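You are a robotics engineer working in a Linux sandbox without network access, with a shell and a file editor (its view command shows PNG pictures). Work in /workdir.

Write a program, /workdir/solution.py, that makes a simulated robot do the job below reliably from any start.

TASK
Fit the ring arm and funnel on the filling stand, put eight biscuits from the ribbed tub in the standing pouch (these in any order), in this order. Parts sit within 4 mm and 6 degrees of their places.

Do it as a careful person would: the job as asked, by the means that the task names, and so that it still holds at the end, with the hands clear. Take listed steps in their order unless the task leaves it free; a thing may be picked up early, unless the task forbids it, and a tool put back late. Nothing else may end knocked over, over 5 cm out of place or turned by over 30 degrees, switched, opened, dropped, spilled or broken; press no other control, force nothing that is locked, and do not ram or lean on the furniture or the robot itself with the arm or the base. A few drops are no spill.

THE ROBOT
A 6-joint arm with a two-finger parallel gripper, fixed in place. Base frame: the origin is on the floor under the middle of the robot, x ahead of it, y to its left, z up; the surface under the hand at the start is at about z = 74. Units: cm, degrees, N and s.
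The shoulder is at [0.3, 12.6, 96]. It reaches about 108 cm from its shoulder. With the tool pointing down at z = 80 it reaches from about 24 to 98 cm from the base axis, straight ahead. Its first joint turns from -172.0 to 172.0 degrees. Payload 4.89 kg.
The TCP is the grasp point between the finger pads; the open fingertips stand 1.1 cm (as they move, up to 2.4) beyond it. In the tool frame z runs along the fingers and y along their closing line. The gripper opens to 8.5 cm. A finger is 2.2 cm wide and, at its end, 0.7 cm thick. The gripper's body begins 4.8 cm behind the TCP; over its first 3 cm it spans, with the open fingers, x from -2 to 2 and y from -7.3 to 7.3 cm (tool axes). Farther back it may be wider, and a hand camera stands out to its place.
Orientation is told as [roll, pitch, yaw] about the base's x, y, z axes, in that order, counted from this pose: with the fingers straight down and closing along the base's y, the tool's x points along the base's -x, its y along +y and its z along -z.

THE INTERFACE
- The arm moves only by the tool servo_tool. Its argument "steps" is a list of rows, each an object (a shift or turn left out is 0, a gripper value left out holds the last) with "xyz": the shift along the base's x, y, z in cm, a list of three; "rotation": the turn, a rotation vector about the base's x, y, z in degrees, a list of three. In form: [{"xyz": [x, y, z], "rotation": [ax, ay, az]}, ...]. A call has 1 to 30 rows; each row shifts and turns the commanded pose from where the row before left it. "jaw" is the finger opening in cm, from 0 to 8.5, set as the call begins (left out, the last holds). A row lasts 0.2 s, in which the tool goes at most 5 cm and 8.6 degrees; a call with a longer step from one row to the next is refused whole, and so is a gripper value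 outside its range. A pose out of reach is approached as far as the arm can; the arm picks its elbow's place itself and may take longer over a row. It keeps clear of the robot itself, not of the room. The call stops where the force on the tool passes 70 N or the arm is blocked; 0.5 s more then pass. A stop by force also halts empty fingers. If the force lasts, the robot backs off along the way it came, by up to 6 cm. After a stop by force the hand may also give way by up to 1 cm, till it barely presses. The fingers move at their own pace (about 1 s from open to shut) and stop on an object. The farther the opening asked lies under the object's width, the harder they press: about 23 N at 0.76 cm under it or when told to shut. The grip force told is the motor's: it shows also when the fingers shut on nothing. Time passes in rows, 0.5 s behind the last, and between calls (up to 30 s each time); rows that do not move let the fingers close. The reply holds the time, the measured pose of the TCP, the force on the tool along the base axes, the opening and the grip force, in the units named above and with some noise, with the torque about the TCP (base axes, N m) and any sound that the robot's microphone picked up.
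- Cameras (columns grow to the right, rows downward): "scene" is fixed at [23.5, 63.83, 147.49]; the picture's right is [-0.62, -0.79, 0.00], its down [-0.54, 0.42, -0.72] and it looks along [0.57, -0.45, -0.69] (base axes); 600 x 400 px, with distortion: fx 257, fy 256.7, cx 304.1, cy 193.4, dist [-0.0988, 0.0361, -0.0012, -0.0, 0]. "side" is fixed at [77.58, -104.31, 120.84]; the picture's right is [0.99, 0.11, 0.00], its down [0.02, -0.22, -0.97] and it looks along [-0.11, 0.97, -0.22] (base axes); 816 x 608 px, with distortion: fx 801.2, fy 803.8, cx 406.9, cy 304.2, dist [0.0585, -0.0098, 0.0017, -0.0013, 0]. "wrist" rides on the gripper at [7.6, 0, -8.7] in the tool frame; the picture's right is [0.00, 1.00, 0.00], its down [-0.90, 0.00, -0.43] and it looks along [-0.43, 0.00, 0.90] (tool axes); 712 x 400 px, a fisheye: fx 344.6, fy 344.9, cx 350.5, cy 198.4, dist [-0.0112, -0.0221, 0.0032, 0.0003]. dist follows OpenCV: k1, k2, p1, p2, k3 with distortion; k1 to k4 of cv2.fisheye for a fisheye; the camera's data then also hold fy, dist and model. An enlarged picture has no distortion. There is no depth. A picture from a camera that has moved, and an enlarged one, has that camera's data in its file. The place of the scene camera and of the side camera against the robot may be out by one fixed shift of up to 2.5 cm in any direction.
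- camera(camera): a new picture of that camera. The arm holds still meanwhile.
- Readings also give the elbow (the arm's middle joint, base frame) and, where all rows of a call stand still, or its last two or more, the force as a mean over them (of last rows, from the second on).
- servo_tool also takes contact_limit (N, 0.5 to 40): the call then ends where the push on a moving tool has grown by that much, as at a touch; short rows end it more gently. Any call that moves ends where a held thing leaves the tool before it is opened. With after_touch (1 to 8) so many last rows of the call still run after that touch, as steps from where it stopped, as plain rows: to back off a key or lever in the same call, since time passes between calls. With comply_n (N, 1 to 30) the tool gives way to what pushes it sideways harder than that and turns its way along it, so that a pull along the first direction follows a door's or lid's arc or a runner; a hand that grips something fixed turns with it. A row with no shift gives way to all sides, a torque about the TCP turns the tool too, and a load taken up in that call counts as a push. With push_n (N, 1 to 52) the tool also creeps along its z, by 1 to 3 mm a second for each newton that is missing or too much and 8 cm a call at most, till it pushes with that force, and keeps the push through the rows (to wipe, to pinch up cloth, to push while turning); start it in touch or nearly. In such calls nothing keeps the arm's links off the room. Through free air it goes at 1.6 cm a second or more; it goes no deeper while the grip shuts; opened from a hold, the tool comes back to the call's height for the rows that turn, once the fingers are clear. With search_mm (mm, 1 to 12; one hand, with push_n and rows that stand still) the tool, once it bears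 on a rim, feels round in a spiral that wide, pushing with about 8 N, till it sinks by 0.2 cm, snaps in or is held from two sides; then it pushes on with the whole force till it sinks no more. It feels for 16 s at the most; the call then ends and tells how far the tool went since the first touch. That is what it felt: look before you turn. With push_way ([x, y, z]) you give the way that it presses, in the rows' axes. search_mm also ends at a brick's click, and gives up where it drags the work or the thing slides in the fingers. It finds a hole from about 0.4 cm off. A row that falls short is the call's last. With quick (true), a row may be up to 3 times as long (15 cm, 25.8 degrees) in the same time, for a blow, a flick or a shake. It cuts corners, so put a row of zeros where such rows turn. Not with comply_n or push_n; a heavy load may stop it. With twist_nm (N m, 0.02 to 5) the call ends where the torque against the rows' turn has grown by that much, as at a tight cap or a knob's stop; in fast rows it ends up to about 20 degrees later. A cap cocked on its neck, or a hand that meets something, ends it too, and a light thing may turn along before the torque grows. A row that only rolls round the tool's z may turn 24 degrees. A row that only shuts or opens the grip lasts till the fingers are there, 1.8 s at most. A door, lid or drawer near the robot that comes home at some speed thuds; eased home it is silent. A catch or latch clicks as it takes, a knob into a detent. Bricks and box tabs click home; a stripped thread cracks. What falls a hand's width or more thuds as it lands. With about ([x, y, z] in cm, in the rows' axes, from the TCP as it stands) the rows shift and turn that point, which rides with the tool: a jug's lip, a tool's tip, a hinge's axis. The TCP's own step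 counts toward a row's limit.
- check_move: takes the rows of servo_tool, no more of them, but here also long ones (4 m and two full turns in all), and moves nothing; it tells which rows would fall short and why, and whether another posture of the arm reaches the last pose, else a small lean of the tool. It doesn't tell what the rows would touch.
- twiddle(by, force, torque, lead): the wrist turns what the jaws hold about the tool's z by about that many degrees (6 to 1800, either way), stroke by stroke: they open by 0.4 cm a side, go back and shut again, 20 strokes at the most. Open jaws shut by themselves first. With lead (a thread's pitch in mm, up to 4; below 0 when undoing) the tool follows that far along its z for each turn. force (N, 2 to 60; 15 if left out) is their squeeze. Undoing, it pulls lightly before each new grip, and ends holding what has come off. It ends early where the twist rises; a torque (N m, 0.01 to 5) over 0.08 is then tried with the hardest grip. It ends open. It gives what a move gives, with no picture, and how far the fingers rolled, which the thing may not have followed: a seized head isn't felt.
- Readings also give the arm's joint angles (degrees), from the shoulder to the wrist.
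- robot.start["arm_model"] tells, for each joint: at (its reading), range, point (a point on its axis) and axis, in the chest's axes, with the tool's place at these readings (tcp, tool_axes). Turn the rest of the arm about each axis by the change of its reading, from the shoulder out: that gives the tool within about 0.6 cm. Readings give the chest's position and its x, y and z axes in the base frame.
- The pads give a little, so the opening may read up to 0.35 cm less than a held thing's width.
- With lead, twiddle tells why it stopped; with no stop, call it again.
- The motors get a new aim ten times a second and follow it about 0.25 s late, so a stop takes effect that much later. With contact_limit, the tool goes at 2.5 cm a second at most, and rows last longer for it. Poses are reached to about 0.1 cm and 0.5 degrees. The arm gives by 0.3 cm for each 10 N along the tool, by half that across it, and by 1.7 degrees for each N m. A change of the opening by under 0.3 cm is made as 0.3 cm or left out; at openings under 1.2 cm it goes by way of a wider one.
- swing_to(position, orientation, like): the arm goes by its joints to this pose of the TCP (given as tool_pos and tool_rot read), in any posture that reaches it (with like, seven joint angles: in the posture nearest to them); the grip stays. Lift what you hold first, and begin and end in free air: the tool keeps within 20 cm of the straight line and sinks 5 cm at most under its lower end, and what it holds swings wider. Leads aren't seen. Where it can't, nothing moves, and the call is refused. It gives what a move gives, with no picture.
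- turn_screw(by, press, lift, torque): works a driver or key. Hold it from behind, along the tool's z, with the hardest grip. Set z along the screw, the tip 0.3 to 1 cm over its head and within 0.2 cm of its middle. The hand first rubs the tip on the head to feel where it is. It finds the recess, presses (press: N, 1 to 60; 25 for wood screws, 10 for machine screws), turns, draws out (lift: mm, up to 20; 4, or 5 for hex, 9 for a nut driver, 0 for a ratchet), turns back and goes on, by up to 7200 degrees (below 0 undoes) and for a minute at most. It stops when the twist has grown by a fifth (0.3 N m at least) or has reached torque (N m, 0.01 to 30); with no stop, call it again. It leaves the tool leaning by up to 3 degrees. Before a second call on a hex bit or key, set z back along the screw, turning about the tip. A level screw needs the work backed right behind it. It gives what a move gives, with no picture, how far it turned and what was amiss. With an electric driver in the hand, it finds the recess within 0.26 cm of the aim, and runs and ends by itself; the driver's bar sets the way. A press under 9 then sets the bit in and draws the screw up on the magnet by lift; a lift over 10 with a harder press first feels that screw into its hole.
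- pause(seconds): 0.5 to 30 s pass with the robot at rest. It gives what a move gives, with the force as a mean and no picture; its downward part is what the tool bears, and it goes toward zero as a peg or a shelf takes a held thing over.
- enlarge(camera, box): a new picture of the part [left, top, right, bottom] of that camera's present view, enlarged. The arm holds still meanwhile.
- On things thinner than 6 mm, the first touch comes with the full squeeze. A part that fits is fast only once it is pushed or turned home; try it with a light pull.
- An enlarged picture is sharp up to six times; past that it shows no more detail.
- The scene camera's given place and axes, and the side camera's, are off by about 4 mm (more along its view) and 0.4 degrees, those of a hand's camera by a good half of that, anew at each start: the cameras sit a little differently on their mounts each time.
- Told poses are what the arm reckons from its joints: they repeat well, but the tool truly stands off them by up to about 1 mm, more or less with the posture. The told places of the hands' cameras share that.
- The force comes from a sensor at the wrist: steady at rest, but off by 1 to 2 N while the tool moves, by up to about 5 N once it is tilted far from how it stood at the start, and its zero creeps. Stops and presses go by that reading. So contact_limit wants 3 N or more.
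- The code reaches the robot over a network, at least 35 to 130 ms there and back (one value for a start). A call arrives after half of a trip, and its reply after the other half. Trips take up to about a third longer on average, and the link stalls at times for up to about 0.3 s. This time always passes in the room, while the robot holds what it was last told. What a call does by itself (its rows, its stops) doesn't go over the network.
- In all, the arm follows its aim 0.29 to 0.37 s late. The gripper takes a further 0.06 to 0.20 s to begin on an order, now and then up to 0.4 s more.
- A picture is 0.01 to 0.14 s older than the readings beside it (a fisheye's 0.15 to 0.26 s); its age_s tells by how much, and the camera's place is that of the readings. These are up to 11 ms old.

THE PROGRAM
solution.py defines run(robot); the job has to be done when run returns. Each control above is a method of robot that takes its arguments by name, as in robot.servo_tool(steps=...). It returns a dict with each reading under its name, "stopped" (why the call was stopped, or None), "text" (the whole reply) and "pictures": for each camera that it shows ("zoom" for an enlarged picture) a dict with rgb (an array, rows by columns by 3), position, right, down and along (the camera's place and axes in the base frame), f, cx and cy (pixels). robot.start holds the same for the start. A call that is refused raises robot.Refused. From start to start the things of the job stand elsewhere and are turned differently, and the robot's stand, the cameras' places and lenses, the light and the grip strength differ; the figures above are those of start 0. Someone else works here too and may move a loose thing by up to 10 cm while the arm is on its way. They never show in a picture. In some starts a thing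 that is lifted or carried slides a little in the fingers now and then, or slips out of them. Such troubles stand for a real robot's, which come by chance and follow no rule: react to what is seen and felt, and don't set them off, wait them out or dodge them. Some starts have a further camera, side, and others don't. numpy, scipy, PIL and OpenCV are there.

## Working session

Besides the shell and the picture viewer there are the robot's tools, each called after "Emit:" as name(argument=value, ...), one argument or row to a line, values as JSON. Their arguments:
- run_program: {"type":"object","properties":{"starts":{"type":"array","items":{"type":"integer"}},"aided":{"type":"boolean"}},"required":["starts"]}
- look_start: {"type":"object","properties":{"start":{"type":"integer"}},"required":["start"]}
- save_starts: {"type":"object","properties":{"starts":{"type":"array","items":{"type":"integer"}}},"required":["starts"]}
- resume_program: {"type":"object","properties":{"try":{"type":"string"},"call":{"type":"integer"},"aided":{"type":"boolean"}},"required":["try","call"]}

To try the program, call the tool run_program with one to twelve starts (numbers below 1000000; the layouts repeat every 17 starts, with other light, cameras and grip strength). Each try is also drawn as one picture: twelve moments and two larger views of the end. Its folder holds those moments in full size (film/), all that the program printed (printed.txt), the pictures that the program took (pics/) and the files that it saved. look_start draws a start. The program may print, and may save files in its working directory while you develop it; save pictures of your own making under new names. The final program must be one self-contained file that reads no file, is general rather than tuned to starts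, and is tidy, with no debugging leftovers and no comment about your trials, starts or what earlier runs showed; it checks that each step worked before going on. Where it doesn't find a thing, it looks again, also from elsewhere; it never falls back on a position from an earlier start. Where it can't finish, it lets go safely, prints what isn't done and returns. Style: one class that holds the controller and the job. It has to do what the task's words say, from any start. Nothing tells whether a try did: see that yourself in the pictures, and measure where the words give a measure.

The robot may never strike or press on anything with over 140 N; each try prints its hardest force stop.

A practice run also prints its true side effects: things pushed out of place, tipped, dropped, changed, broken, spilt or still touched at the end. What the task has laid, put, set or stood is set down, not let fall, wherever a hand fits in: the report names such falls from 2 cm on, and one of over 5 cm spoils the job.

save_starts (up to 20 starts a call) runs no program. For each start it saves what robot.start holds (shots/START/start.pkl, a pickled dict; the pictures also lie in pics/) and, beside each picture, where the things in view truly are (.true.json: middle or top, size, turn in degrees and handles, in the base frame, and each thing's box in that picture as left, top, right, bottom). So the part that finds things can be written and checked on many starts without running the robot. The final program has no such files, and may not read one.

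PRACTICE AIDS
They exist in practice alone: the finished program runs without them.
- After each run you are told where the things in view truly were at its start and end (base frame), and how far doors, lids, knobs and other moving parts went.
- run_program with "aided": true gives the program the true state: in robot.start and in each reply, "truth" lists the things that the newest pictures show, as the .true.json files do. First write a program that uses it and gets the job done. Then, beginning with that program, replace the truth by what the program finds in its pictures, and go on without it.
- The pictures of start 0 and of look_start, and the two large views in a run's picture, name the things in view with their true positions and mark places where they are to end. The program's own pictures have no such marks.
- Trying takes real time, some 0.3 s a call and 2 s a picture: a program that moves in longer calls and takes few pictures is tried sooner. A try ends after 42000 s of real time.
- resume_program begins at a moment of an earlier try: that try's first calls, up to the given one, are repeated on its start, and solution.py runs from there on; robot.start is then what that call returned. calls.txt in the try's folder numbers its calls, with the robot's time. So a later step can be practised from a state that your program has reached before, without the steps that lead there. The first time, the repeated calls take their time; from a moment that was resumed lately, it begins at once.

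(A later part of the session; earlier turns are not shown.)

```bash
cd /workdir; python3 -c "
import pickle,json
for s in range(17):
    d=pickle.load(open(f'shots/{s}/start.pkl','rb'))
    print('==',s,d['tool_pos'],d['tool_rot'],d['joint angles'],d['chest position'],list(d['pictures']))
    for c,p in d['pictures'].items(): print('   ',c,p['position'],p['along'],p['f'],p['rgb'].shape,p['model'])
    T={}
    for c in d['pictures']:
        for t in json.load(open(f'shots/{s}/pics/000_{c}.true.json'))['things']:
            T[(t['name'],tuple(t['centre']))]=t
    for k in sorted(T):
        t=T[k]; t.pop('box',None)
        print('  ',*t.values())
"
```

```text
== 0 [37.37, 29.1, 114.07] [0.0, 0.0, 0.0] [24.6, -11.6, 0.0, 100.7, 89.0, 90.0, 24.6] [-0.0, 0.01, 95.99] ['scene', 'wrist', 'side']
    scene [ 23.5   63.83 147.49] [ 0.5706 -0.4471 -0.6889] 257.0 (400, 600, 3) radial
    wrist [ 29.76  29.13 122.74] [ 4.302e-01 -1.000e-04 -9.027e-01] 344.6 (400, 712, 3) fisheye
    side [  77.58 -104.31  120.84] [-0.1085  0.969  -0.2221] 801.2 (608, 816, 3) radial
   biscuit [72.8, -3.7, 76.3] [4.6, 4.0, 0.8] -83.0 100 [74.1, 78.5]
   biscuit [73.4, -9.7, 76.3] [4.2, 4.5, 0.7] -94.0 108 [73.5, 79.1]
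   biscuit [76.8, -3.5, 76.4] [4.8, 4.3, 0.8] -83.0 100 [74.1, 78.8]
   biscuit [77.5, -10.0, 76.3] [4.6, 4.0, 0.8] -83.0 100 [74.1, 78.5]
   biscuit [80.7, -2.2, 76.3] [4.2, 4.5, 0.7] -93.0 108 [73.5, 79.1]
   biscuit [81.5, -9.6, 76.3] [4.6, 4.0, 0.8] -83.0 100 [74.1, 78.5]
   biscuit [84.8, -2.7, 76.4] [4.8, 4.3, 0.8] -83.0 100 [74.1, 78.8]
   biscuit [85.3, -8.5, 76.3] [4.2, 4.5, 0.7] -94.0 108 [73.5, 79.1]
   ring arm [45.0, 25.7, 75.9] [10.6, 15.8, 3.2] 36.0 9 [73.4, 78.4]
   ring rest [45.1, 23.2, 75.0] [12.0, 18.5, 2.1] -50.0 0 [74.0, 76.1]
   standing pouch [67.9, 12.7, 82.0] [[65.1, 10.0, 90.3], [72.1, 8.5, 74.8], [70.6, 15.5, 90.3], [63.6, 17.0, 74.8]] 90.3
   wide funnel [66.8, 44.3, 78.3] [12.8, 12.8, 8.6] -45.0 0 [74.0, 82.6]
== 1 [29.22, 35.92, 116.78] [0.0, 0.0, 0.0] [38.8, -11.4, 0.0, 96.6, 85.1, 90.0, 38.8] [0.01, -0.01, 96.0] ['scene', 'wrist', 'side']
    scene [  6.08 -47.79 148.39] [ 0.4115  0.844  -0.3441] 266.3 (400, 600, 3) radial
    wrist [ 21.71  35.92 125.47] [ 4.287e-01 -1.000e-04 -9.035e-01] 344.6 (400, 712, 3) fisheye
    side [-14.95  51.01 130.46] [ 0.8246 -0.3684 -0.4293] 801.2 (608, 816, 3) radial
   biscuit [82.4, -4.9, 76.3] [4.6, 4.0, 0.8] -27.0 100 [74.1, 78.5]
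   biscuit [84.4, -1.5, 76.4] [4.8, 4.3, 0.8] -26.0 100 [74.1, 78.8]
   biscuit [85.5, 2.5, 76.3] [4.2, 4.5, 0.7] -37.0 108 [73.5, 79.1]
   biscuit [87.6, -7.7, 76.3] [4.2, 4.5, 0.7] -38.0 108 [73.5, 79.1]
   biscuit [88.1, 5.6, 76.4] [4.8, 4.3, 0.8] -26.0 100 [74.1, 78.8]
   biscuit [90.1, -4.5, 76.3] [4.6, 4.0, 0.8] -27.0 100 [74.1, 78.5]
   biscuit [92.0, -0.9, 76.3] [4.6, 4.0, 0.8] -27.0 100 [74.1, 78.5]
   biscuit [93.2, 2.9, 76.3] [4.2, 4.5, 0.7] -38.0 108 [73.5, 79.1]
   ring arm [50.4, 25.6, 76.0] [10.6, 15.8, 3.2] -164.0 9 [72.9, 79.0]
   standing pouch [75.0, 19.8, 82.0] [[72.2, 17.0, 90.3], [79.2, 15.6, 74.8], [77.7, 22.6, 90.3], [70.7, 24.0, 74.8]] 90.3
   wide funnel [67.1, 43.2, 78.3] [12.8, 12.8, 8.6] 83.0 0 [74.0, 82.6]
== 2 [54.82, 13.08, 113.36] [-0.3, 0.2, 0.4] [-0.2, -0.5, 0.0, 91.8, 91.2, 90.3, -0.6] [-0.0, 0.01, 96.0] ['scene', 'wrist', 'side']
    scene [ 23.7   64.3  147.43] [ 0.6476 -0.2653 -0.7143] 326.4 (400, 600, 3) radial
    wrist [ 47.31  13.05 122.06] [ 0.4288 -0.0031 -0.9034] 344.6 (400, 712, 3) fisheye
    side [-15.79  60.64 115.57] [ 0.8211 -0.5035 -0.2689] 687.4 (608, 816, 3) radial
   biscuit [68.2, -7.1, 76.3] [4.6, 4.0, 0.8] -30.0 100 [74.1, 78.5]
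   biscuit [70.4, -3.8, 76.4] [4.8, 4.3, 0.8] -29.0 100 [74.1, 78.8]
   biscuit [71.7, 0.1, 76.3] [4.2, 4.5, 0.7] -40.0 108 [73.5, 79.1]
   biscuit [73.2, -10.2, 76.3] [4.2, 4.5, 0.7] -41.0 108 [73.5, 79.1]
   biscuit [74.5, 3.1, 76.4] [4.8, 4.3, 0.8] -29.0 100 [74.1, 78.8]
   biscuit [75.9, -7.1, 76.3] [4.6, 4.0, 0.8] -30.0 100 [74.1, 78.5]
   biscuit [78.0, -3.6, 76.3] [4.6, 4.0, 0.8] -30.0 100 [74.1, 78.5]
   biscuit [79.4, 0.1, 76.3] [4.2, 4.5, 0.7] -41.0 108 [73.5, 79.1]
   ring arm [40.7, 34.3, 75.9] [10.6, 15.8, 3.2] -129.0 11 [72.6, 79.2]
   ring rest [44.7, 31.1, 75.0] [12.0, 18.5, 2.1] -39.0 0 [74.0, 76.1]
   standing pouch [64.3, 16.3, 82.0] [[61.6, 13.5, 90.3], [68.6, 12.0, 74.8], [67.1, 19.0, 90.3], [60.1, 20.5, 74.8]] 90.3
   wide funnel [63.1, 43.6, 78.3] [12.8, 12.8, 8.6] 98.0 0 [74.0, 82.6]
== 3 [54.68, 12.31, 120.3] [0.0, 0.0, 0.0] [-1.3, -0.5, 0.0, 81.7, 81.2, 90.0, -1.3] [0.01, -0.01, 96.0] ['scene', 'wrist', 'side']
    scene [ 41.36  48.97 147.31] [ 0.5186 -0.3954 -0.7581] 283.8 (400, 600, 3) radial
    wrist [ 47.07  12.35 128.98] [ 0.43    0.     -0.9028] 344.6 (400, 712, 3) fisheye
    side [ -8.05  42.74 111.35] [ 0.8697 -0.4336 -0.2359] 627.1 (608, 816, 3) radial
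   biscuit [78.6, -15.6, 76.3] [4.6, 4.0, 0.8] -21.0 100 [74.1, 78.5]
   biscuit [80.2, -12.0, 76.4] [4.8, 4.3, 0.8] -21.0 100 [74.1, 78.8]
   biscuit [80.9, -8.0, 76.3] [4.2, 4.5, 0.7] -32.0 108 [73.5, 79.1]
   biscuit [83.3, -4.6, 76.4] [4.8, 4.3, 0.8] -21.0 100 [74.1, 78.8]
   biscuit [84.0, -17.9, 76.3] [4.2, 4.5, 0.7] -32.0 108 [73.5, 79.1]
   biscuit [86.2, -14.5, 76.3] [4.6, 4.0, 0.8] -21.0 100 [74.1, 78.5]
   biscuit [87.8, -10.8, 76.3] [4.6, 4.0, 0.8] -21.0 100 [74.1, 78.5]
   biscuit [88.6, -6.9, 76.3] [4.2, 4.5, 0.7] -32.0 108 [73.5, 79.1]
   ring arm [46.0, 17.3, 75.8] [10.6, 15.8, 3.2] 14.0 8 [73.4, 78.2]
   standing pouch [71.4, 9.2, 82.0] [[68.7, 6.4, 90.3], [75.7, 5.0, 74.8], [74.2, 12.0, 90.3], [67.2, 13.4, 74.8]] 90.3
   wide funnel [70.1, 35.6, 78.3] [12.8, 12.8, 8.6] -157.0 0 [74.0, 82.6]
== 4 [51.22, -14.93, 117.16] [0.0, 0.0, 0.0] [-34.6, -4.6, 0.0, 90.2, 85.7, 90.0, -34.6] [0.01, -0.01, 96.0] ['scene', 'wrist', 'side']
    scene [  6.58 -49.59 147.25] [ 0.603   0.1583 -0.7819] 263.1 (400, 600, 3) radial
    wrist [ 43.63 -14.92 125.83] [ 0.4307 -0.     -0.9024] 344.6 (400, 712, 3) fisheye
    side [111.46 -61.53 125.93] [-0.5062  0.7724 -0.3836] 685.9 (608, 816, 3) radial
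   biscuit [80.2, -8.7, 76.3] [4.6, 4.0, 0.8] -31.0 100 [74.1, 78.5]
   biscuit [82.5, -5.5, 76.4] [4.8, 4.3, 0.8] -31.0 100 [74.1, 78.8]
   biscuit [83.9, -1.6, 76.3] [4.2, 4.5, 0.7] -42.0 108 [73.5, 79.1]
   biscuit [85.2, -11.9, 76.3] [4.2, 4.5, 0.7] -42.0 108 [73.5, 79.1]
   biscuit [86.8, 1.3, 76.4] [4.8, 4.3, 0.8] -31.0 100 [74.1, 78.8]
   biscuit [88.0, -8.9, 76.3] [4.6, 4.0, 0.8] -31.0 100 [74.1, 78.5]
   biscuit [90.2, -5.5, 76.3] [4.6, 4.0, 0.8] -31.0 100 [74.1, 78.5]
   biscuit [91.7, -1.8, 76.3] [4.2, 4.5, 0.7] -42.0 108 [73.5, 79.1]
   ring arm [47.7, 16.5, 76.0] [10.6, 15.8, 3.2] 146.0 7 [73.4, 78.7]
   standing pouch [67.9, 5.7, 82.0] [[65.1, 2.9, 90.3], [72.1, 1.4, 74.8], [70.6, 8.4, 90.3], [63.6, 9.9, 74.8]] 90.3
   wide funnel [68.0, 34.4, 78.3] [12.8, 12.8, 8.6] 128.0 0 [74.0, 82.6]
== 5 [57.31, 7.69, 112.83] [0.0, -0.1, 0.0] [-6.5, 1.2, 0.0, 90.9, 92.2, 89.9, -6.4] [-0.01, -0.02, 96.0] ['scene', 'wrist', 'side']
    scene [  7.13  64.35 131.92] [ 0.8143 -0.2444 -0.5265] 299.5 (400, 600, 3) radial
    wrist [ 49.7    7.67 121.49] [ 4.325e-01 -7.000e-04 -9.016e-01] 344.6 (400, 712, 3) fisheye
    side [ 81.25 -62.68 128.14] [-0.2485  0.8694 -0.4272] 640.3 (608, 816, 3) radial
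   biscuit [65.6, -8.2, 76.3] [4.6, 4.0, 0.8] -49.0 100 [74.1, 78.5]
   biscuit [68.8, -5.8, 76.4] [4.8, 4.3, 0.8] -48.0 100 [74.1, 78.8]
   biscuit [69.4, -12.8, 76.3] [4.2, 4.5, 0.7] -60.0 108 [73.5, 79.1]
   biscuit [71.2, -2.6, 76.3] [4.2, 4.5, 0.7] -59.0 108 [73.5, 79.1]
   biscuit [72.9, -10.8, 76.3] [4.6, 4.0, 0.8] -49.0 100 [74.1, 78.5]
   biscuit [74.9, -0.7, 76.4] [4.8, 4.3, 0.8] -48.0 100 [74.1, 78.8]
   biscuit [76.0, -8.2, 76.3] [4.6, 4.0, 0.8] -49.0 100 [74.1, 78.5]
   biscuit [78.6, -5.1, 76.3] [4.2, 4.5, 0.7] -60.0 108 [73.5, 79.1]
   ribbed tub [72.5, -6.7, 75.1] [15.0, 18.4, 2.2] -50.0 0 [74.0, 76.2]
   ring arm [41.6, 30.8, 75.8] [10.6, 15.8, 3.2] 37.0 8 [73.4, 78.2]
   ring rest [44.0, 24.2, 75.0] [12.0, 18.5, 2.1] -45.0 0 [74.0, 76.1]
   standing pouch [64.3, 16.3, 82.0] [[61.6, 13.5, 90.3], [68.6, 12.0, 74.8], [67.1, 19.0, 90.3], [60.1, 20.5, 74.8]] 90.3
   wide funnel [65.7, 44.7, 78.3] [12.8, 12.8, 8.6] -168.0 0 [74.0, 82.6]
== 6 [49.72, 29.22, 116.73] [0.0, -0.1, 0.0] [19.0, 2.2, 0.0, 84.2, 86.5, 90.0, 19.0] [0.01, -0.01, 96.0] ['scene', 'wrist', 'side']
    scene [ 41.41 -63.05 148.26] [ 0.5373  0.7448 -0.3958] 267.8 (400, 600, 3) radial
    wrist [ 42.1   29.18 125.39] [ 0.4322  0.0013 -0.9018] 344.6 (400, 712, 3) fisheye
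    side [ 71.96 -75.17 122.89] [-0.1205  0.9324 -0.3408] 703.9 (608, 816, 3) radial
   biscuit [65.3, -11.8, 76.3] [4.6, 4.0, 0.8] -43.0 100 [74.1, 78.5]
   biscuit [68.2, -9.1, 76.4] [4.8, 4.3, 0.8] -43.0 100 [74.1, 78.8]
   biscuit [69.6, -16.0, 76.3] [4.2, 4.5, 0.7] -54.0 108 [73.5, 79.1]
   biscuit [70.4, -5.6, 76.3] [4.2, 4.5, 0.7] -54.0 108 [73.5, 79.1]
   biscuit [72.9, -13.6, 76.3] [4.6, 4.0, 0.8] -43.0 100 [74.1, 78.5]
   biscuit [73.8, -3.3, 76.4] [4.8, 4.3, 0.8] -43.0 100 [74.1, 78.8]
   biscuit [75.7, -10.7, 76.3] [4.6, 4.0, 0.8] -43.0 100 [74.1, 78.5]
   biscuit [77.9, -7.4, 76.3] [4.2, 4.5, 0.7] -54.0 108 [73.5, 79.1]
   light switch rocker [62.5, 69.6, 124.3] [[62.6, 69.7, 122.3]] turns [0.71, -0.71, 0.0] [62.7, 69.7, 124.3] 7.0 [-7.0, 7.0]
   ring arm [46.1, 22.5, 76.0] [10.6, 15.8, 3.2] 153.0 7 [73.4, 78.6]
   ring rest [42.8, 21.8, 75.0] [12.0, 18.5, 2.1] -23.0 0 [74.0, 76.1]
   standing pouch [60.8, 12.7, 82.0] [[58.1, 10.0, 90.3], [65.0, 8.5, 74.8], [63.6, 15.5, 90.3], [56.6, 17.0, 74.8]] 90.3
   wide funnel [55.1, 40.2, 78.3] [12.8, 12.8, 8.6] -45.0 0 [74.0, 82.6]
== 7 [39.73, 20.23, 117.79] [0.0, -0.1, 0.0] [11.1, -16.3, 0.0, 98.7, 82.5, 90.0, 11.1] [0.0, -0.01, 95.99] ['scene', 'wrist', 'side']
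    scene [ 21.85  63.22 147.37] [-0.0584 -0.6783 -0.7324] 283.3 (400, 600, 3) radial
    wrist [ 32.17  20.28 126.46] [ 4.315e-01 -4.000e-04 -9.021e-01] 344.6 (400, 712, 3) fisheye
    side [-20.74  32.23 120.  ] [ 0.8985 -0.2746 -0.3425] 626.9 (608, 816, 3) radial
   biscuit [68.4, -5.2, 76.3] [4.6, 4.0, 0.8] -50.0 100 [74.1, 78.5]
   biscuit [71.6, -2.8, 76.4] [4.8, 4.3, 0.8] -49.0 100 [74.1, 78.8]
   biscuit [72.1, -9.8, 76.3] [4.2, 4.5, 0.7] -61.0 108 [73.5, 79.1]
   biscuit [74.1, 0.4, 76.3] [4.2, 4.5, 0.7] -60.0 108 [73.5, 79.1]
   biscuit [75.7, -7.8, 76.3] [4.6, 4.0, 0.8] -50.0 100 [74.1, 78.5]
   biscuit [77.8, 2.2, 76.4] [4.8, 4.3, 0.8] -49.0 100 [74.1, 78.8]
   biscuit [78.8, -5.3, 76.3] [4.6, 4.0, 0.8] -50.0 100 [74.1, 78.5]
   biscuit [81.4, -2.3, 76.3] [4.2, 4.5, 0.7] -61.0 108 [73.5, 79.1]
   ring arm [37.6, 16.6, 76.5] [10.6, 15.8, 3.2] -11.0 0 [74.9, 78.1]
   ring rest [40.2, 20.0, 75.0] [12.0, 18.5, 2.1] -60.0 0 [74.0, 76.1]
   standing pouch [60.8, 12.7, 82.0] [[58.1, 10.0, 90.3], [65.0, 8.5, 74.8], [63.6, 15.5, 90.3], [56.6, 17.0, 74.8]] 90.3
   wide funnel [58.9, 35.8, 78.3] [12.8, 12.8, 8.6] -59.0 0 [74.0, 82.6]
== 8 [38.55, -20.88, 114.81] [0.0, -0.1, 0.0] [-53.0, -17.6, 0.0, 104.0, 86.4, 90.0, -53.0] [0.0, -0.0, 95.99] ['scene', 'wrist', 'side']
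    scene [ 39.68 -48.63 147.08] [-0.1225  0.5224 -0.8439] 300.9 (400, 600, 3) radial
    wrist [ 30.95 -20.86 123.47] [ 4.313e-01 -7.000e-04 -9.022e-01] 344.6 (400, 712, 3) fisheye
    side [ -7.34  56.49 121.77] [ 0.8341 -0.4691 -0.2903] 801.2 (608, 816, 3) radial
   biscuit [79.2, -3.6, 76.3] [4.6, 4.0, 0.8] -55.0 100 [74.1, 78.5]
   biscuit [82.5, -8.5, 76.3] [4.2, 4.5, 0.7] -66.0 108 [73.5, 79.1]
   biscuit [82.6, -1.5, 76.4] [4.8, 4.3, 0.8] -54.0 100 [74.1, 78.8]
   biscuit [85.4, 1.5, 76.3] [4.2, 4.5, 0.7] -65.0 108 [73.5, 79.1]
   biscuit [86.2, -6.8, 76.3] [4.6, 4.0, 0.8] -55.0 100 [74.1, 78.5]
   biscuit [89.2, 3.0, 76.4] [4.8, 4.3, 0.8] -54.0 100 [74.1, 78.8]
   biscuit [89.6, -4.6, 76.3] [4.6, 4.0, 0.8] -55.0 100 [74.1, 78.5]
   biscuit [92.4, -1.8, 76.3] [4.2, 4.5, 0.7] -66.0 108 [73.5, 79.1]
   ring arm [59.8, 24.0, 76.1] [10.6, 15.8, 3.2] -63.0 9 [73.2, 79.0]
   standing pouch [78.5, 16.3, 82.0] [[75.7, 13.5, 90.3], [82.7, 12.0, 74.8], [81.2, 19.0, 90.3], [74.3, 20.5, 74.8]] 90.3
   wide funnel [72.5, 39.5, 78.3] [12.8, 12.8, 8.6] 153.0 0 [74.0, 82.6]
== 9 [37.44, 28.16, 119.27] [0.0, 0.1, 0.0] [23.4, -11.8, 0.0, 93.1, 81.2, 90.0, 23.4] [-0.0, -0.02, 96.01] ['scene', 'wrist', 'side']
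    scene [ 23.86  63.66 132.01] [ 0.7086 -0.5085 -0.4892] 316.8 (400, 600, 3) radial
    wrist [ 29.86  28.13 128.  ] [ 0.4286 -0.0018 -0.9035] 344.6 (400, 712, 3) fisheye
    side [121.92 -87.07 133.08] [-0.4492  0.8331 -0.3226] 801.2 (608, 816, 3) radial
   biscuit [81.0, 0.5, 76.3] [4.6, 4.0, 0.8] -46.0 100 [74.1, 78.5]
   biscuit [84.0, 3.0, 76.4] [4.8, 4.3, 0.8] -45.0 100 [74.1, 78.8]
   biscuit [85.0, -3.9, 76.3] [4.2, 4.5, 0.7] -57.0 108 [73.5, 79.1]
   biscuit [86.3, 6.4, 76.3] [4.2, 4.5, 0.7] -56.0 108 [73.5, 79.1]
   biscuit [88.4, -1.7, 76.3] [4.6, 4.0, 0.8] -46.0 100 [74.1, 78.5]
   biscuit [89.8, 8.5, 76.4] [4.8, 4.3, 0.8] -45.0 100 [74.1, 78.8]
   biscuit [91.4, 1.1, 76.3] [4.6, 4.0, 0.8] -46.0 100 [74.1, 78.5]
   biscuit [93.8, 4.3, 76.3] [4.2, 4.5, 0.7] -57.0 108 [73.5, 79.1]
   ring arm [48.1, 22.4, 75.9] [10.6, 15.8, 3.2] 77.0 13 [72.3, 79.5]
   standing pouch [67.9, 19.8, 82.0] [[65.1, 17.0, 90.3], [72.1, 15.6, 74.8], [70.6, 22.6, 90.3], [63.6, 24.0, 74.8]] 90.3
   wide funnel [67.7, 45.8, 78.3] [12.8, 12.8, 8.6] -106.0 0 [74.0, 82.6]
== 10 [49.14, -35.55, 111.36] [0.2, -0.1, -0.3] [-53.4, 7.0, 0.0, 86.8, 93.7, 89.8, -53.2] [0.01, -0.01, 95.99] ['scene', 'wrist', 'side']
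    scene [  6.14  63.05 147.98] [ 0.4362 -0.7454 -0.504 ] 321.8 (400, 600, 3) radial
    wrist [ 41.55 -35.57 120.05] [ 0.4322  0.0013 -0.9018] 344.6 (400, 712, 3) fisheye
    side [-18.47  39.3  127.75] [ 0.8405 -0.3783 -0.3879] 706.7 (608, 816, 3) radial
   biscuit [76.6, -5.6, 76.3] [4.6, 4.0, 0.8] -44.0 100 [74.1, 78.5]
   biscuit [79.5, -2.9, 76.4] [4.8, 4.3, 0.8] -43.0 100 [74.1, 78.8]
   biscuit [80.8, -9.8, 76.3] [4.2, 4.5, 0.7] -55.0 108 [73.5, 79.1]
   biscuit [81.7, 0.6, 76.3] [4.2, 4.5, 0.7] -54.0 108 [73.5, 79.1]
   biscuit [84.1, -7.4, 76.3] [4.6, 4.0, 0.8] -44.0 100 [74.1, 78.5]
   biscuit [85.2, 2.8, 76.4] [4.8, 4.3, 0.8] -43.0 100 [74.1, 78.8]
   biscuit [87.0, -4.6, 76.3] [4.6, 4.0, 0.8] -44.0 100 [74.1, 78.5]
   biscuit [89.2, -1.3, 76.3] [4.2, 4.5, 0.7] -55.0 108 [73.5, 79.1]
   ring arm [47.4, 27.9, 76.4] [10.6, 15.8, 3.2] -53.0 0 [74.8, 78.0]
   standing pouch [71.4, 16.3, 82.0] [[68.7, 13.5, 90.3], [75.7, 12.0, 74.8], [74.2, 19.0, 90.3], [67.2, 20.5, 74.8]] 90.3
   wide funnel [69.7, 42.9, 78.3] [12.8, 12.8, 8.6] 146.0 0 [74.0, 82.6]
== 11 [48.3, -0.67, 116.67] [0.0, 0.0, 0.0] [-19.4, -12.1, 0.0, 97.3, 85.1, 90.0, -19.4] [-0.01, 0.01, 95.99] ['scene', 'wrist', 'side']
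    scene [ 23.5   48.95 147.42] [ 0.5722 -0.4    -0.7159] 346.9 (400, 600, 3) radial
    wrist [ 40.76  -0.69 125.35] [ 0.4329 -0.0011 -0.9015] 344.6 (400, 712, 3) fisheye
    side [-10.4   36.59 124.95] [ 0.8885 -0.2235 -0.4008] 619.2 (608, 816, 3) radial
   biscuit [77.3, 4.6, 76.3] [4.6, 4.0, 0.8] -59.0 100 [74.1, 78.5]
   biscuit [80.2, -0.6, 76.3] [4.2, 4.5, 0.7] -70.0 108 [73.5, 79.1]
   biscuit [80.8, 6.4, 76.4] [4.8, 4.3, 0.8] -59.0 100 [74.1, 78.8]
   biscuit [83.8, 9.1, 76.3] [4.2, 4.5, 0.7] -69.0 108 [73.5, 79.1]
   biscuit [84.0, 0.8, 76.3] [4.6, 4.0, 0.8] -59.0 100 [74.1, 78.5]
   biscuit [87.5, 2.8, 76.3] [4.6, 4.0, 0.8] -59.0 100 [74.1, 78.5]
   biscuit [87.7, 10.4, 76.4] [4.8, 4.3, 0.8] -59.0 100 [74.1, 78.8]
   biscuit [90.6, 5.3, 76.3] [4.2, 4.5, 0.7] -70.0 108 [73.5, 79.1]
   ring arm [50.3, 33.8, 76.4] [10.6, 15.8, 3.2] -13.0 0 [74.8, 78.0]
   standing pouch [71.4, 23.3, 82.0] [[68.7, 20.6, 90.3], [75.7, 19.1, 74.8], [74.2, 26.1, 90.3], [67.2, 27.6, 74.8]] 90.3
   wide funnel [65.3, 50.9, 78.3] [12.8, 12.8, 8.6] -144.0 0 [74.0, 82.6]
== 12 [37.57, -22.96, 114.97] [0.0, 0.0, 0.0] [-56.1, -17.0, 0.0, 103.3, 86.3, 90.0, -56.2] [-0.01, -0.01, 96.0] ['scene', 'wrist', 'side']
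    scene [  6.16  63.26 147.72] [ 0.4426 -0.6629 -0.6039] 327.0 (400, 600, 3) radial
    wrist [ 30.02 -22.98 123.68] [ 0.4306  0.0016 -0.9025] 344.6 (400, 712, 3) fisheye
    side [ 87.95 -69.25 131.39] [-0.304   0.8561 -0.4179] 626.1 (608, 816, 3) radial
   biscuit [81.3, -1.2, 76.3] [4.6, 4.0, 0.8] -59.0 100 [74.1, 78.5]
   biscuit [84.1, -6.4, 76.3] [4.2, 4.5, 0.7] -70.0 108 [73.5, 79.1]
   biscuit [84.8, 0.6, 76.4] [4.8, 4.3, 0.8] -59.0 100 [74.1, 78.8]
   biscuit [87.8, 3.3, 76.3] [4.2, 4.5, 0.7] -70.0 108 [73.5, 79.1]
   biscuit [88.0, -5.1, 76.3] [4.6, 4.0, 0.8] -59.0 100 [74.1, 78.5]
   biscuit [91.5, -3.1, 76.3] [4.6, 4.0, 0.8] -59.0 100 [74.1, 78.5]
   biscuit [91.8, 4.5, 76.4] [4.8, 4.3, 0.8] -59.0 100 [74.1, 78.8]
   biscuit [94.6, -0.5, 76.3] [4.2, 4.5, 0.7] -70.0 108 [73.5, 79.1]
   ring arm [48.3, 25.9, 76.5] [10.6, 15.8, 3.2] 94.0 1 [74.7, 78.4]
   standing pouch [71.4, 16.3, 82.0] [[68.7, 13.5, 90.3], [75.7, 12.0, 74.8], [74.2, 19.0, 90.3], [67.2, 20.5, 74.8]] 90.3
   wide funnel [66.9, 46.8, 78.3] [12.8, 12.8, 8.6] 155.0 0 [74.0, 82.6]
== 13 [55.58, 28.57, 114.78] [0.0, 0.0, 0.0] [16.4, 8.7, 0.0, 79.8, 88.5, 90.0, 16.4] [-0.0, 0.01, 96.01] ['scene', 'wrist', 'side']
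    scene [  6.08 -47.72 148.58] [ 0.4114  0.8684 -0.2769] 268.6 (400, 600, 3) radial
    wrist [ 48.02  28.63 123.48] [ 4.295e-01  2.000e-04 -9.030e-01] 344.6 (400, 712, 3) fisheye
    side [ -3.06  50.14 112.9 ] [ 0.8554 -0.4386 -0.2754] 717.8 (608, 816, 3) radial
   biscuit [77.1, -1.9, 76.3] [4.6, 4.0, 0.8] -53.0 100 [74.1, 78.5]
   biscuit [80.4, 0.3, 76.4] [4.8, 4.3, 0.8] -53.0 100 [74.1, 78.8]
   biscuit [80.5, -6.8, 76.3] [4.2, 4.5, 0.7] -64.0 108 [73.5, 79.1]
   biscuit [83.1, 3.3, 76.3] [4.2, 4.5, 0.7] -64.0 108 [73.5, 79.1]
   biscuit [84.2, -5.0, 76.3] [4.6, 4.0, 0.8] -53.0 100 [74.1, 78.5]
   biscuit [86.9, 4.9, 76.4] [4.8, 4.3, 0.8] -53.0 100 [74.1, 78.8]
   biscuit [87.5, -2.7, 76.3] [4.6, 4.0, 0.8] -53.0 100 [74.1, 78.5]
   biscuit [90.3, 0.2, 76.3] [4.2, 4.5, 0.7] -64.0 108 [73.5, 79.1]
   ring arm [49.5, 20.6, 76.4] [10.6, 15.8, 3.2] -27.0 0 [74.8, 78.0]
   ring rest [51.9, 21.9, 75.0] [12.0, 18.5, 2.1] -38.0 0 [74.0, 76.1]
   standing pouch [71.4, 16.3, 82.0] [[68.7, 13.5, 90.3], [75.7, 12.0, 74.8], [74.2, 19.0, 90.3], [67.2, 20.5, 74.8]] 90.3
   wide funnel [71.5, 45.6, 78.3] [12.8, 12.8, 8.6] 56.0 0 [74.0, 82.6]
== 14 [58.37, 2.13, 114.4] [0.0, 0.0, 0.0] [-12.5, 2.0, 0.0, 87.8, 89.8, 90.0, -12.5] [0.02, -0.0, 96.0] ['scene', 'wrist', 'side']
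    scene [ 23.6   64.04 147.45] [ 0.6102 -0.365  -0.7032] 347.2 (400, 600, 3) radial
    wrist [ 50.8    2.1  123.09] [ 0.4307  0.0013 -0.9025] 344.6 (400, 712, 3) fisheye
    side [103.28 -60.19 120.21] [-0.3762  0.8739 -0.3079] 716.1 (608, 816, 3) radial
   biscuit [80.6, 2.0, 76.3] [4.6, 4.0, 0.8] -59.0 100 [74.1, 78.5]
   biscuit [83.5, -3.2, 76.3] [4.2, 4.5, 0.7] -70.0 108 [73.5, 79.1]
   biscuit [84.1, 3.8, 76.4] [4.8, 4.3, 0.8] -59.0 100 [74.1, 78.8]
   biscuit [87.1, 6.5, 76.3] [4.2, 4.5, 0.7] -70.0 108 [73.5, 79.1]
   biscuit [87.3, -1.9, 76.3] [4.6, 4.0, 0.8] -59.0 100 [74.1, 78.5]
   biscuit [90.8, 0.1, 76.3] [4.6, 4.0, 0.8] -59.0 100 [74.1, 78.5]
   biscuit [91.1, 7.7, 76.4] [4.8, 4.3, 0.8] -59.0 100 [74.1, 78.8]
   biscuit [93.9, 2.7, 76.3] [4.2, 4.5, 0.7] -70.0 108 [73.5, 79.1]
   ring arm [46.0, 31.2, 75.8] [10.6, 15.8, 3.2] 51.0 7 [73.5, 78.0]
   standing pouch [67.9, 19.8, 82.0] [[65.1, 17.0, 90.3], [72.1, 15.6, 74.8], [70.6, 22.6, 90.3], [63.6, 24.0, 74.8]] 90.3
   wide funnel [63.9, 41.2, 78.3] [12.8, 12.8, 8.6] -141.0 0 [74.0, 82.6]
== 15 [54.37, -4.43, 112.28] [0.0, 0.0, 0.0] [-21.2, -3.4, 0.0, 96.2, 92.9, 90.0, -21.2] [0.0, -0.0, 95.99] ['scene', 'wrist', 'side']
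    scene [ 21.8  -63.05 147.55] [-0.0763  0.7427 -0.6652] 275.8 (400, 600, 3) radial
    wrist [ 46.8   -4.45 120.96] [ 4.300e-01 -9.000e-04 -9.028e-01] 344.6 (400, 712, 3) fisheye
    side [-29.71  46.75 114.52] [ 0.9166 -0.2913 -0.2737] 657.8 (608, 816, 3) radial
   biscuit [72.7, 3.2, 76.3] [4.6, 4.0, 0.8] -55.0 100 [74.1, 78.5]
   biscuit [76.0, -1.7, 76.3] [4.2, 4.5, 0.7] -66.0 108 [73.5, 79.1]
   biscuit [76.1, 5.3, 76.4] [4.8, 4.3, 0.8] -54.0 100 [74.1, 78.8]
   biscuit [78.9, 8.3, 76.3] [4.2, 4.5, 0.7] -65.0 108 [73.5, 79.1]
   biscuit [79.8, 0.0, 76.3] [4.6, 4.0, 0.8] -55.0 100 [74.1, 78.5]
   biscuit [82.7, 9.8, 76.4] [4.8, 4.3, 0.8] -54.0 100 [74.1, 78.8]
   biscuit [83.1, 2.2, 76.3] [4.6, 4.0, 0.8] -55.0 100 [74.1, 78.5]
   biscuit [86.0, 5.1, 76.3] [4.2, 4.5, 0.7] -66.0 108 [73.5, 79.1]
   ring arm [30.9, 31.7, 75.5] [10.6, 15.8, 3.2] -101.0 9 [72.7, 78.4]
   standing pouch [60.8, 19.8, 82.0] [[58.1, 17.0, 90.3], [65.0, 15.6, 74.8], [63.6, 22.6, 90.3], [56.6, 24.0, 74.8]] 90.3
   wide funnel [59.6, 45.0, 78.3] [12.8, 12.8, 8.6] -55.0 0 [74.0, 82.6]
== 16 [55.85, 4.5, 121.62] [0.0, 0.0, 0.0] [-10.4, -0.4, 0.0, 79.7, 79.3, 90.0, -10.3] [-0.01, 0.01, 95.98] ['scene', 'wrist', 'side']
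    scene [ 21.85 -62.76 147.95] [-0.0578  0.8552 -0.515 ] 323.9 (400, 600, 3) radial
    wrist [ 48.27   4.45 130.28] [ 4.299e-01  1.000e-04 -9.029e-01] 344.6 (400, 712, 3) fisheye
    side [100.32 -59.58 112.5 ] [-0.4089  0.8851 -0.2222] 673.1 (608, 816, 3) radial
   biscuit [71.1, -3.1, 76.3] [4.6, 4.0, 0.8] -53.0 100 [74.1, 78.5]
   biscuit [74.4, -0.9, 76.4] [4.8, 4.3, 0.8] -53.0 100 [74.1, 78.8]
   biscuit [74.5, -8.0, 76.3] [4.2, 4.5, 0.7] -64.0 108 [73.5, 79.1]
   biscuit [77.1, 2.1, 76.3] [4.2, 4.5, 0.7] -64.0 108 [73.5, 79.1]
   biscuit [78.2, -6.2, 76.3] [4.6, 4.0, 0.8] -53.0 100 [74.1, 78.5]
   biscuit [80.9, 3.7, 76.4] [4.8, 4.3, 0.8] -53.0 100 [74.1, 78.8]
   biscuit [81.4, -3.8, 76.3] [4.6, 4.0, 0.8] -53.0 100 [74.1, 78.5]
   biscuit [84.2, -1.0, 76.3] [4.2, 4.5, 0.7] -64.0 108 [73.5, 79.1]
   ring arm [41.3, 26.2, 76.4] [10.6, 15.8, 3.2] -47.0 0 [74.8, 78.0]
   standing pouch [64.3, 16.3, 82.0] [[61.6, 13.5, 90.3], [68.6, 12.0, 74.8], [67.1, 19.0, 90.3], [60.1, 20.5, 74.8]] 90.3
   wide funnel [59.0, 44.2, 78.3] [12.8, 12.8, 8.6] -21.0 0 [74.0, 82.6]
```

```bash
cd /workdir; mkdir -p v; python3 -c "
import cv2,numpy as np
for c,(w,h),n in [('scene',(600,400),3),('wrist',(712,400),3),('side',(612,456),3)]:
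    ims=[cv2.resize(cv2.imread(f'shots/{s}/pics/000_{c}.png'),(w,h)) for s in range(17)]
    for s,i in enumerate(ims): cv2.putText(i,str(s),(5,25),0,0.9,(0,255,255),2)
    ims.append(np.zeros_like(ims[0]))
    for k in range(2):
        cv2.imwrite(f'v/{c}{k}.jpg',np.vstack([np.hstack(ims[k*9+r*3:k*9+r*3+3]) for r in range(3)]),[1,92])
"
```

```text
(no output)
```

View /workdir/v/side0.jpg

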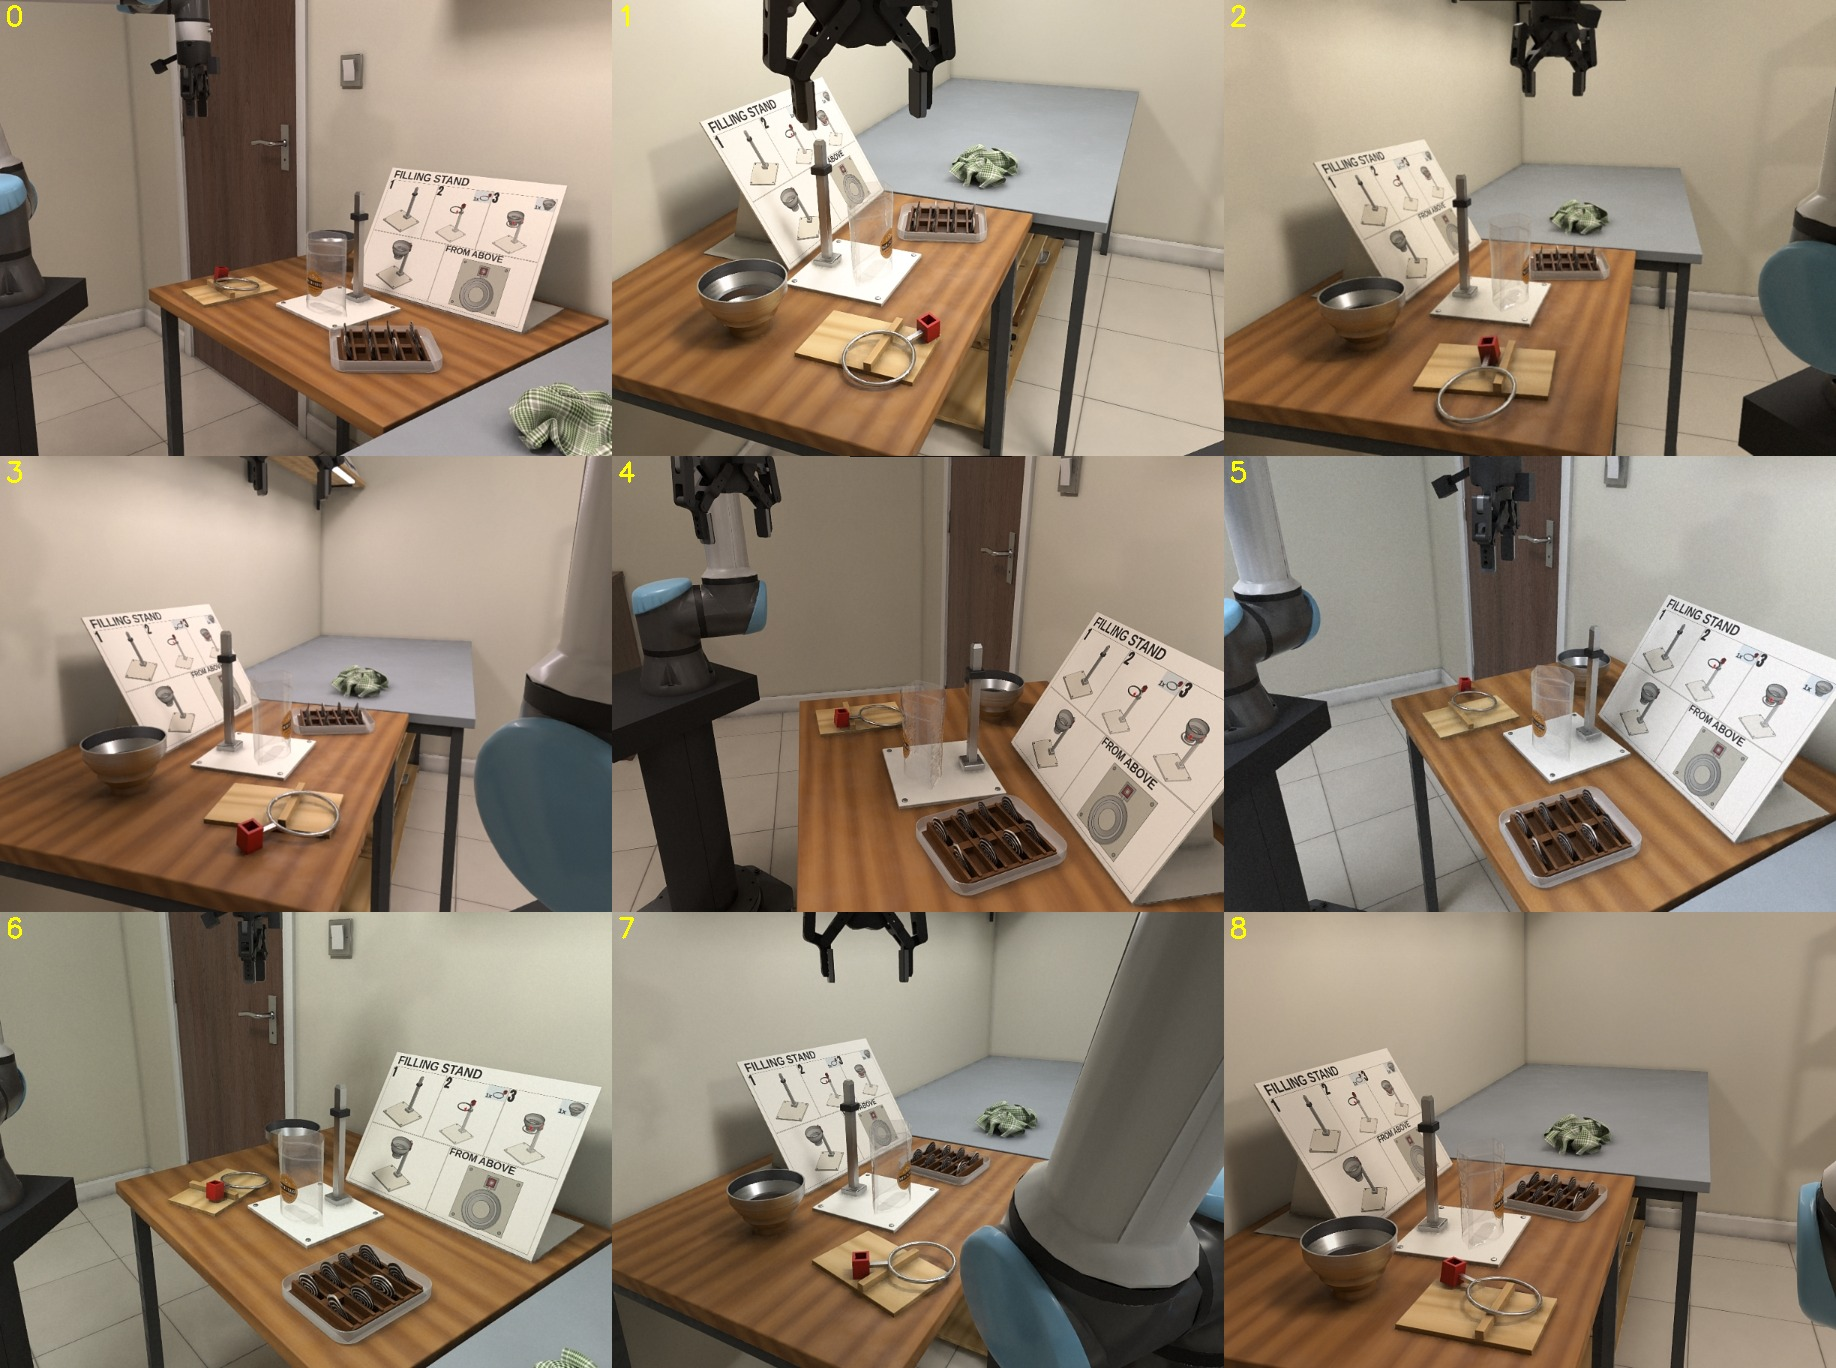

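View /workdir/v/wrist0.jpg

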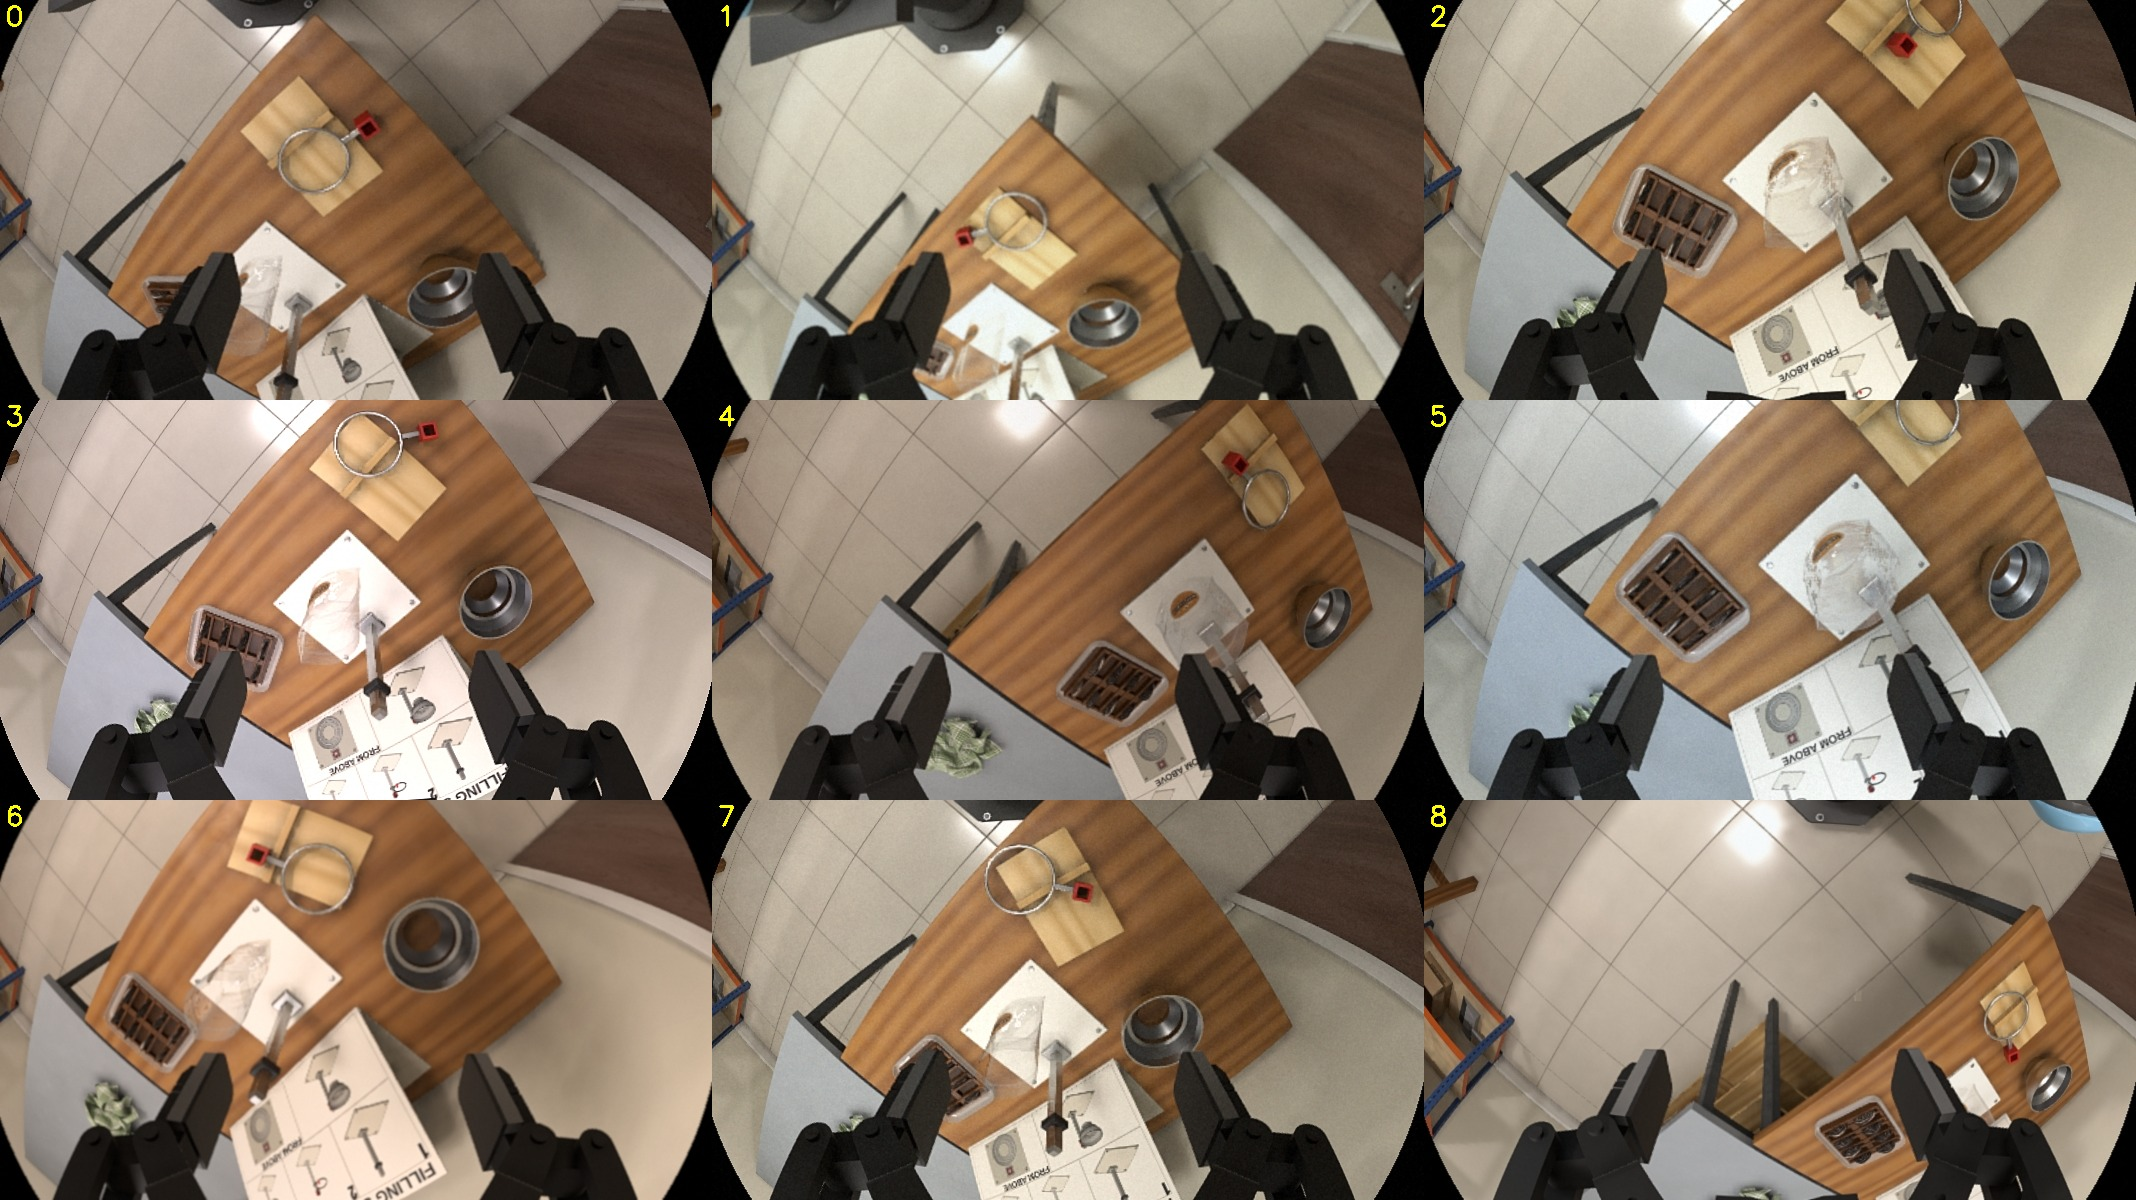

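```bash
cd /workdir; cat > solution.py <<'EOF'
import numpy as np, pickle
from scipy.spatial.transform import Rotation as Rot
def run(robot):
    st={'r':robot.start}
    def go(p,rpy=(0,0,0),**kw):
        r=st['r']; p0=np.array(r['tool_pos']); R0=Rot.from_euler('xyz',r['tool_rot'],degrees=True)
        d=np.array(p)-p0; w=(Rot.from_euler('xyz',rpy,degrees=True)*R0.inv()).as_rotvec(degrees=True)
        n=int(max(np.linalg.norm(d)/4,np.linalg.norm(w)/8))+1
        st['r']=robot.servo_tool(steps=[{'xyz':list(d/n),'rotation':list(w/n)}]*n,**kw)
        print(st['r']['text'], list(st['r']['pictures']))
    def z(c,b):
        r=robot.enlarge(camera=c,box=b); p=r['pictures']['zoom']; print({k:(v if k!='rgb' else v.shape) for k,v in p.items()}, r['text'])
    z('side',[520,200,816,600])
    z('side',[380,230,560,460])
    z('side',[440,235,530,315])
    z('side',[400,440,620,600])
    z('side',[260,310,400,390])
    go([52,16,96]); robot.camera(camera='wrist')
    z('wrist',[200,50,500,300])
    go([70,34,105]); robot.camera(camera='wrist')
    z('wrist',[200,0,500,250])
    go([75,10,112]); robot.camera(camera='wrist')
    z('wrist',[200,0,500,250])
    go([82,-8,112],(0,0,45))
    go([86,-5,97],(0,0,45)); robot.camera(camera='wrist')
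    z('wrist',[200,50,500,300])
    print(robot.check_move(steps=[{'xyz':[15,0,0]},{'xyz':[0,0,-18]},{'rotation':[0,0,170]},{'rotation':[0,0,170]}])['text'])
EOF
```

```text
(no output)
```

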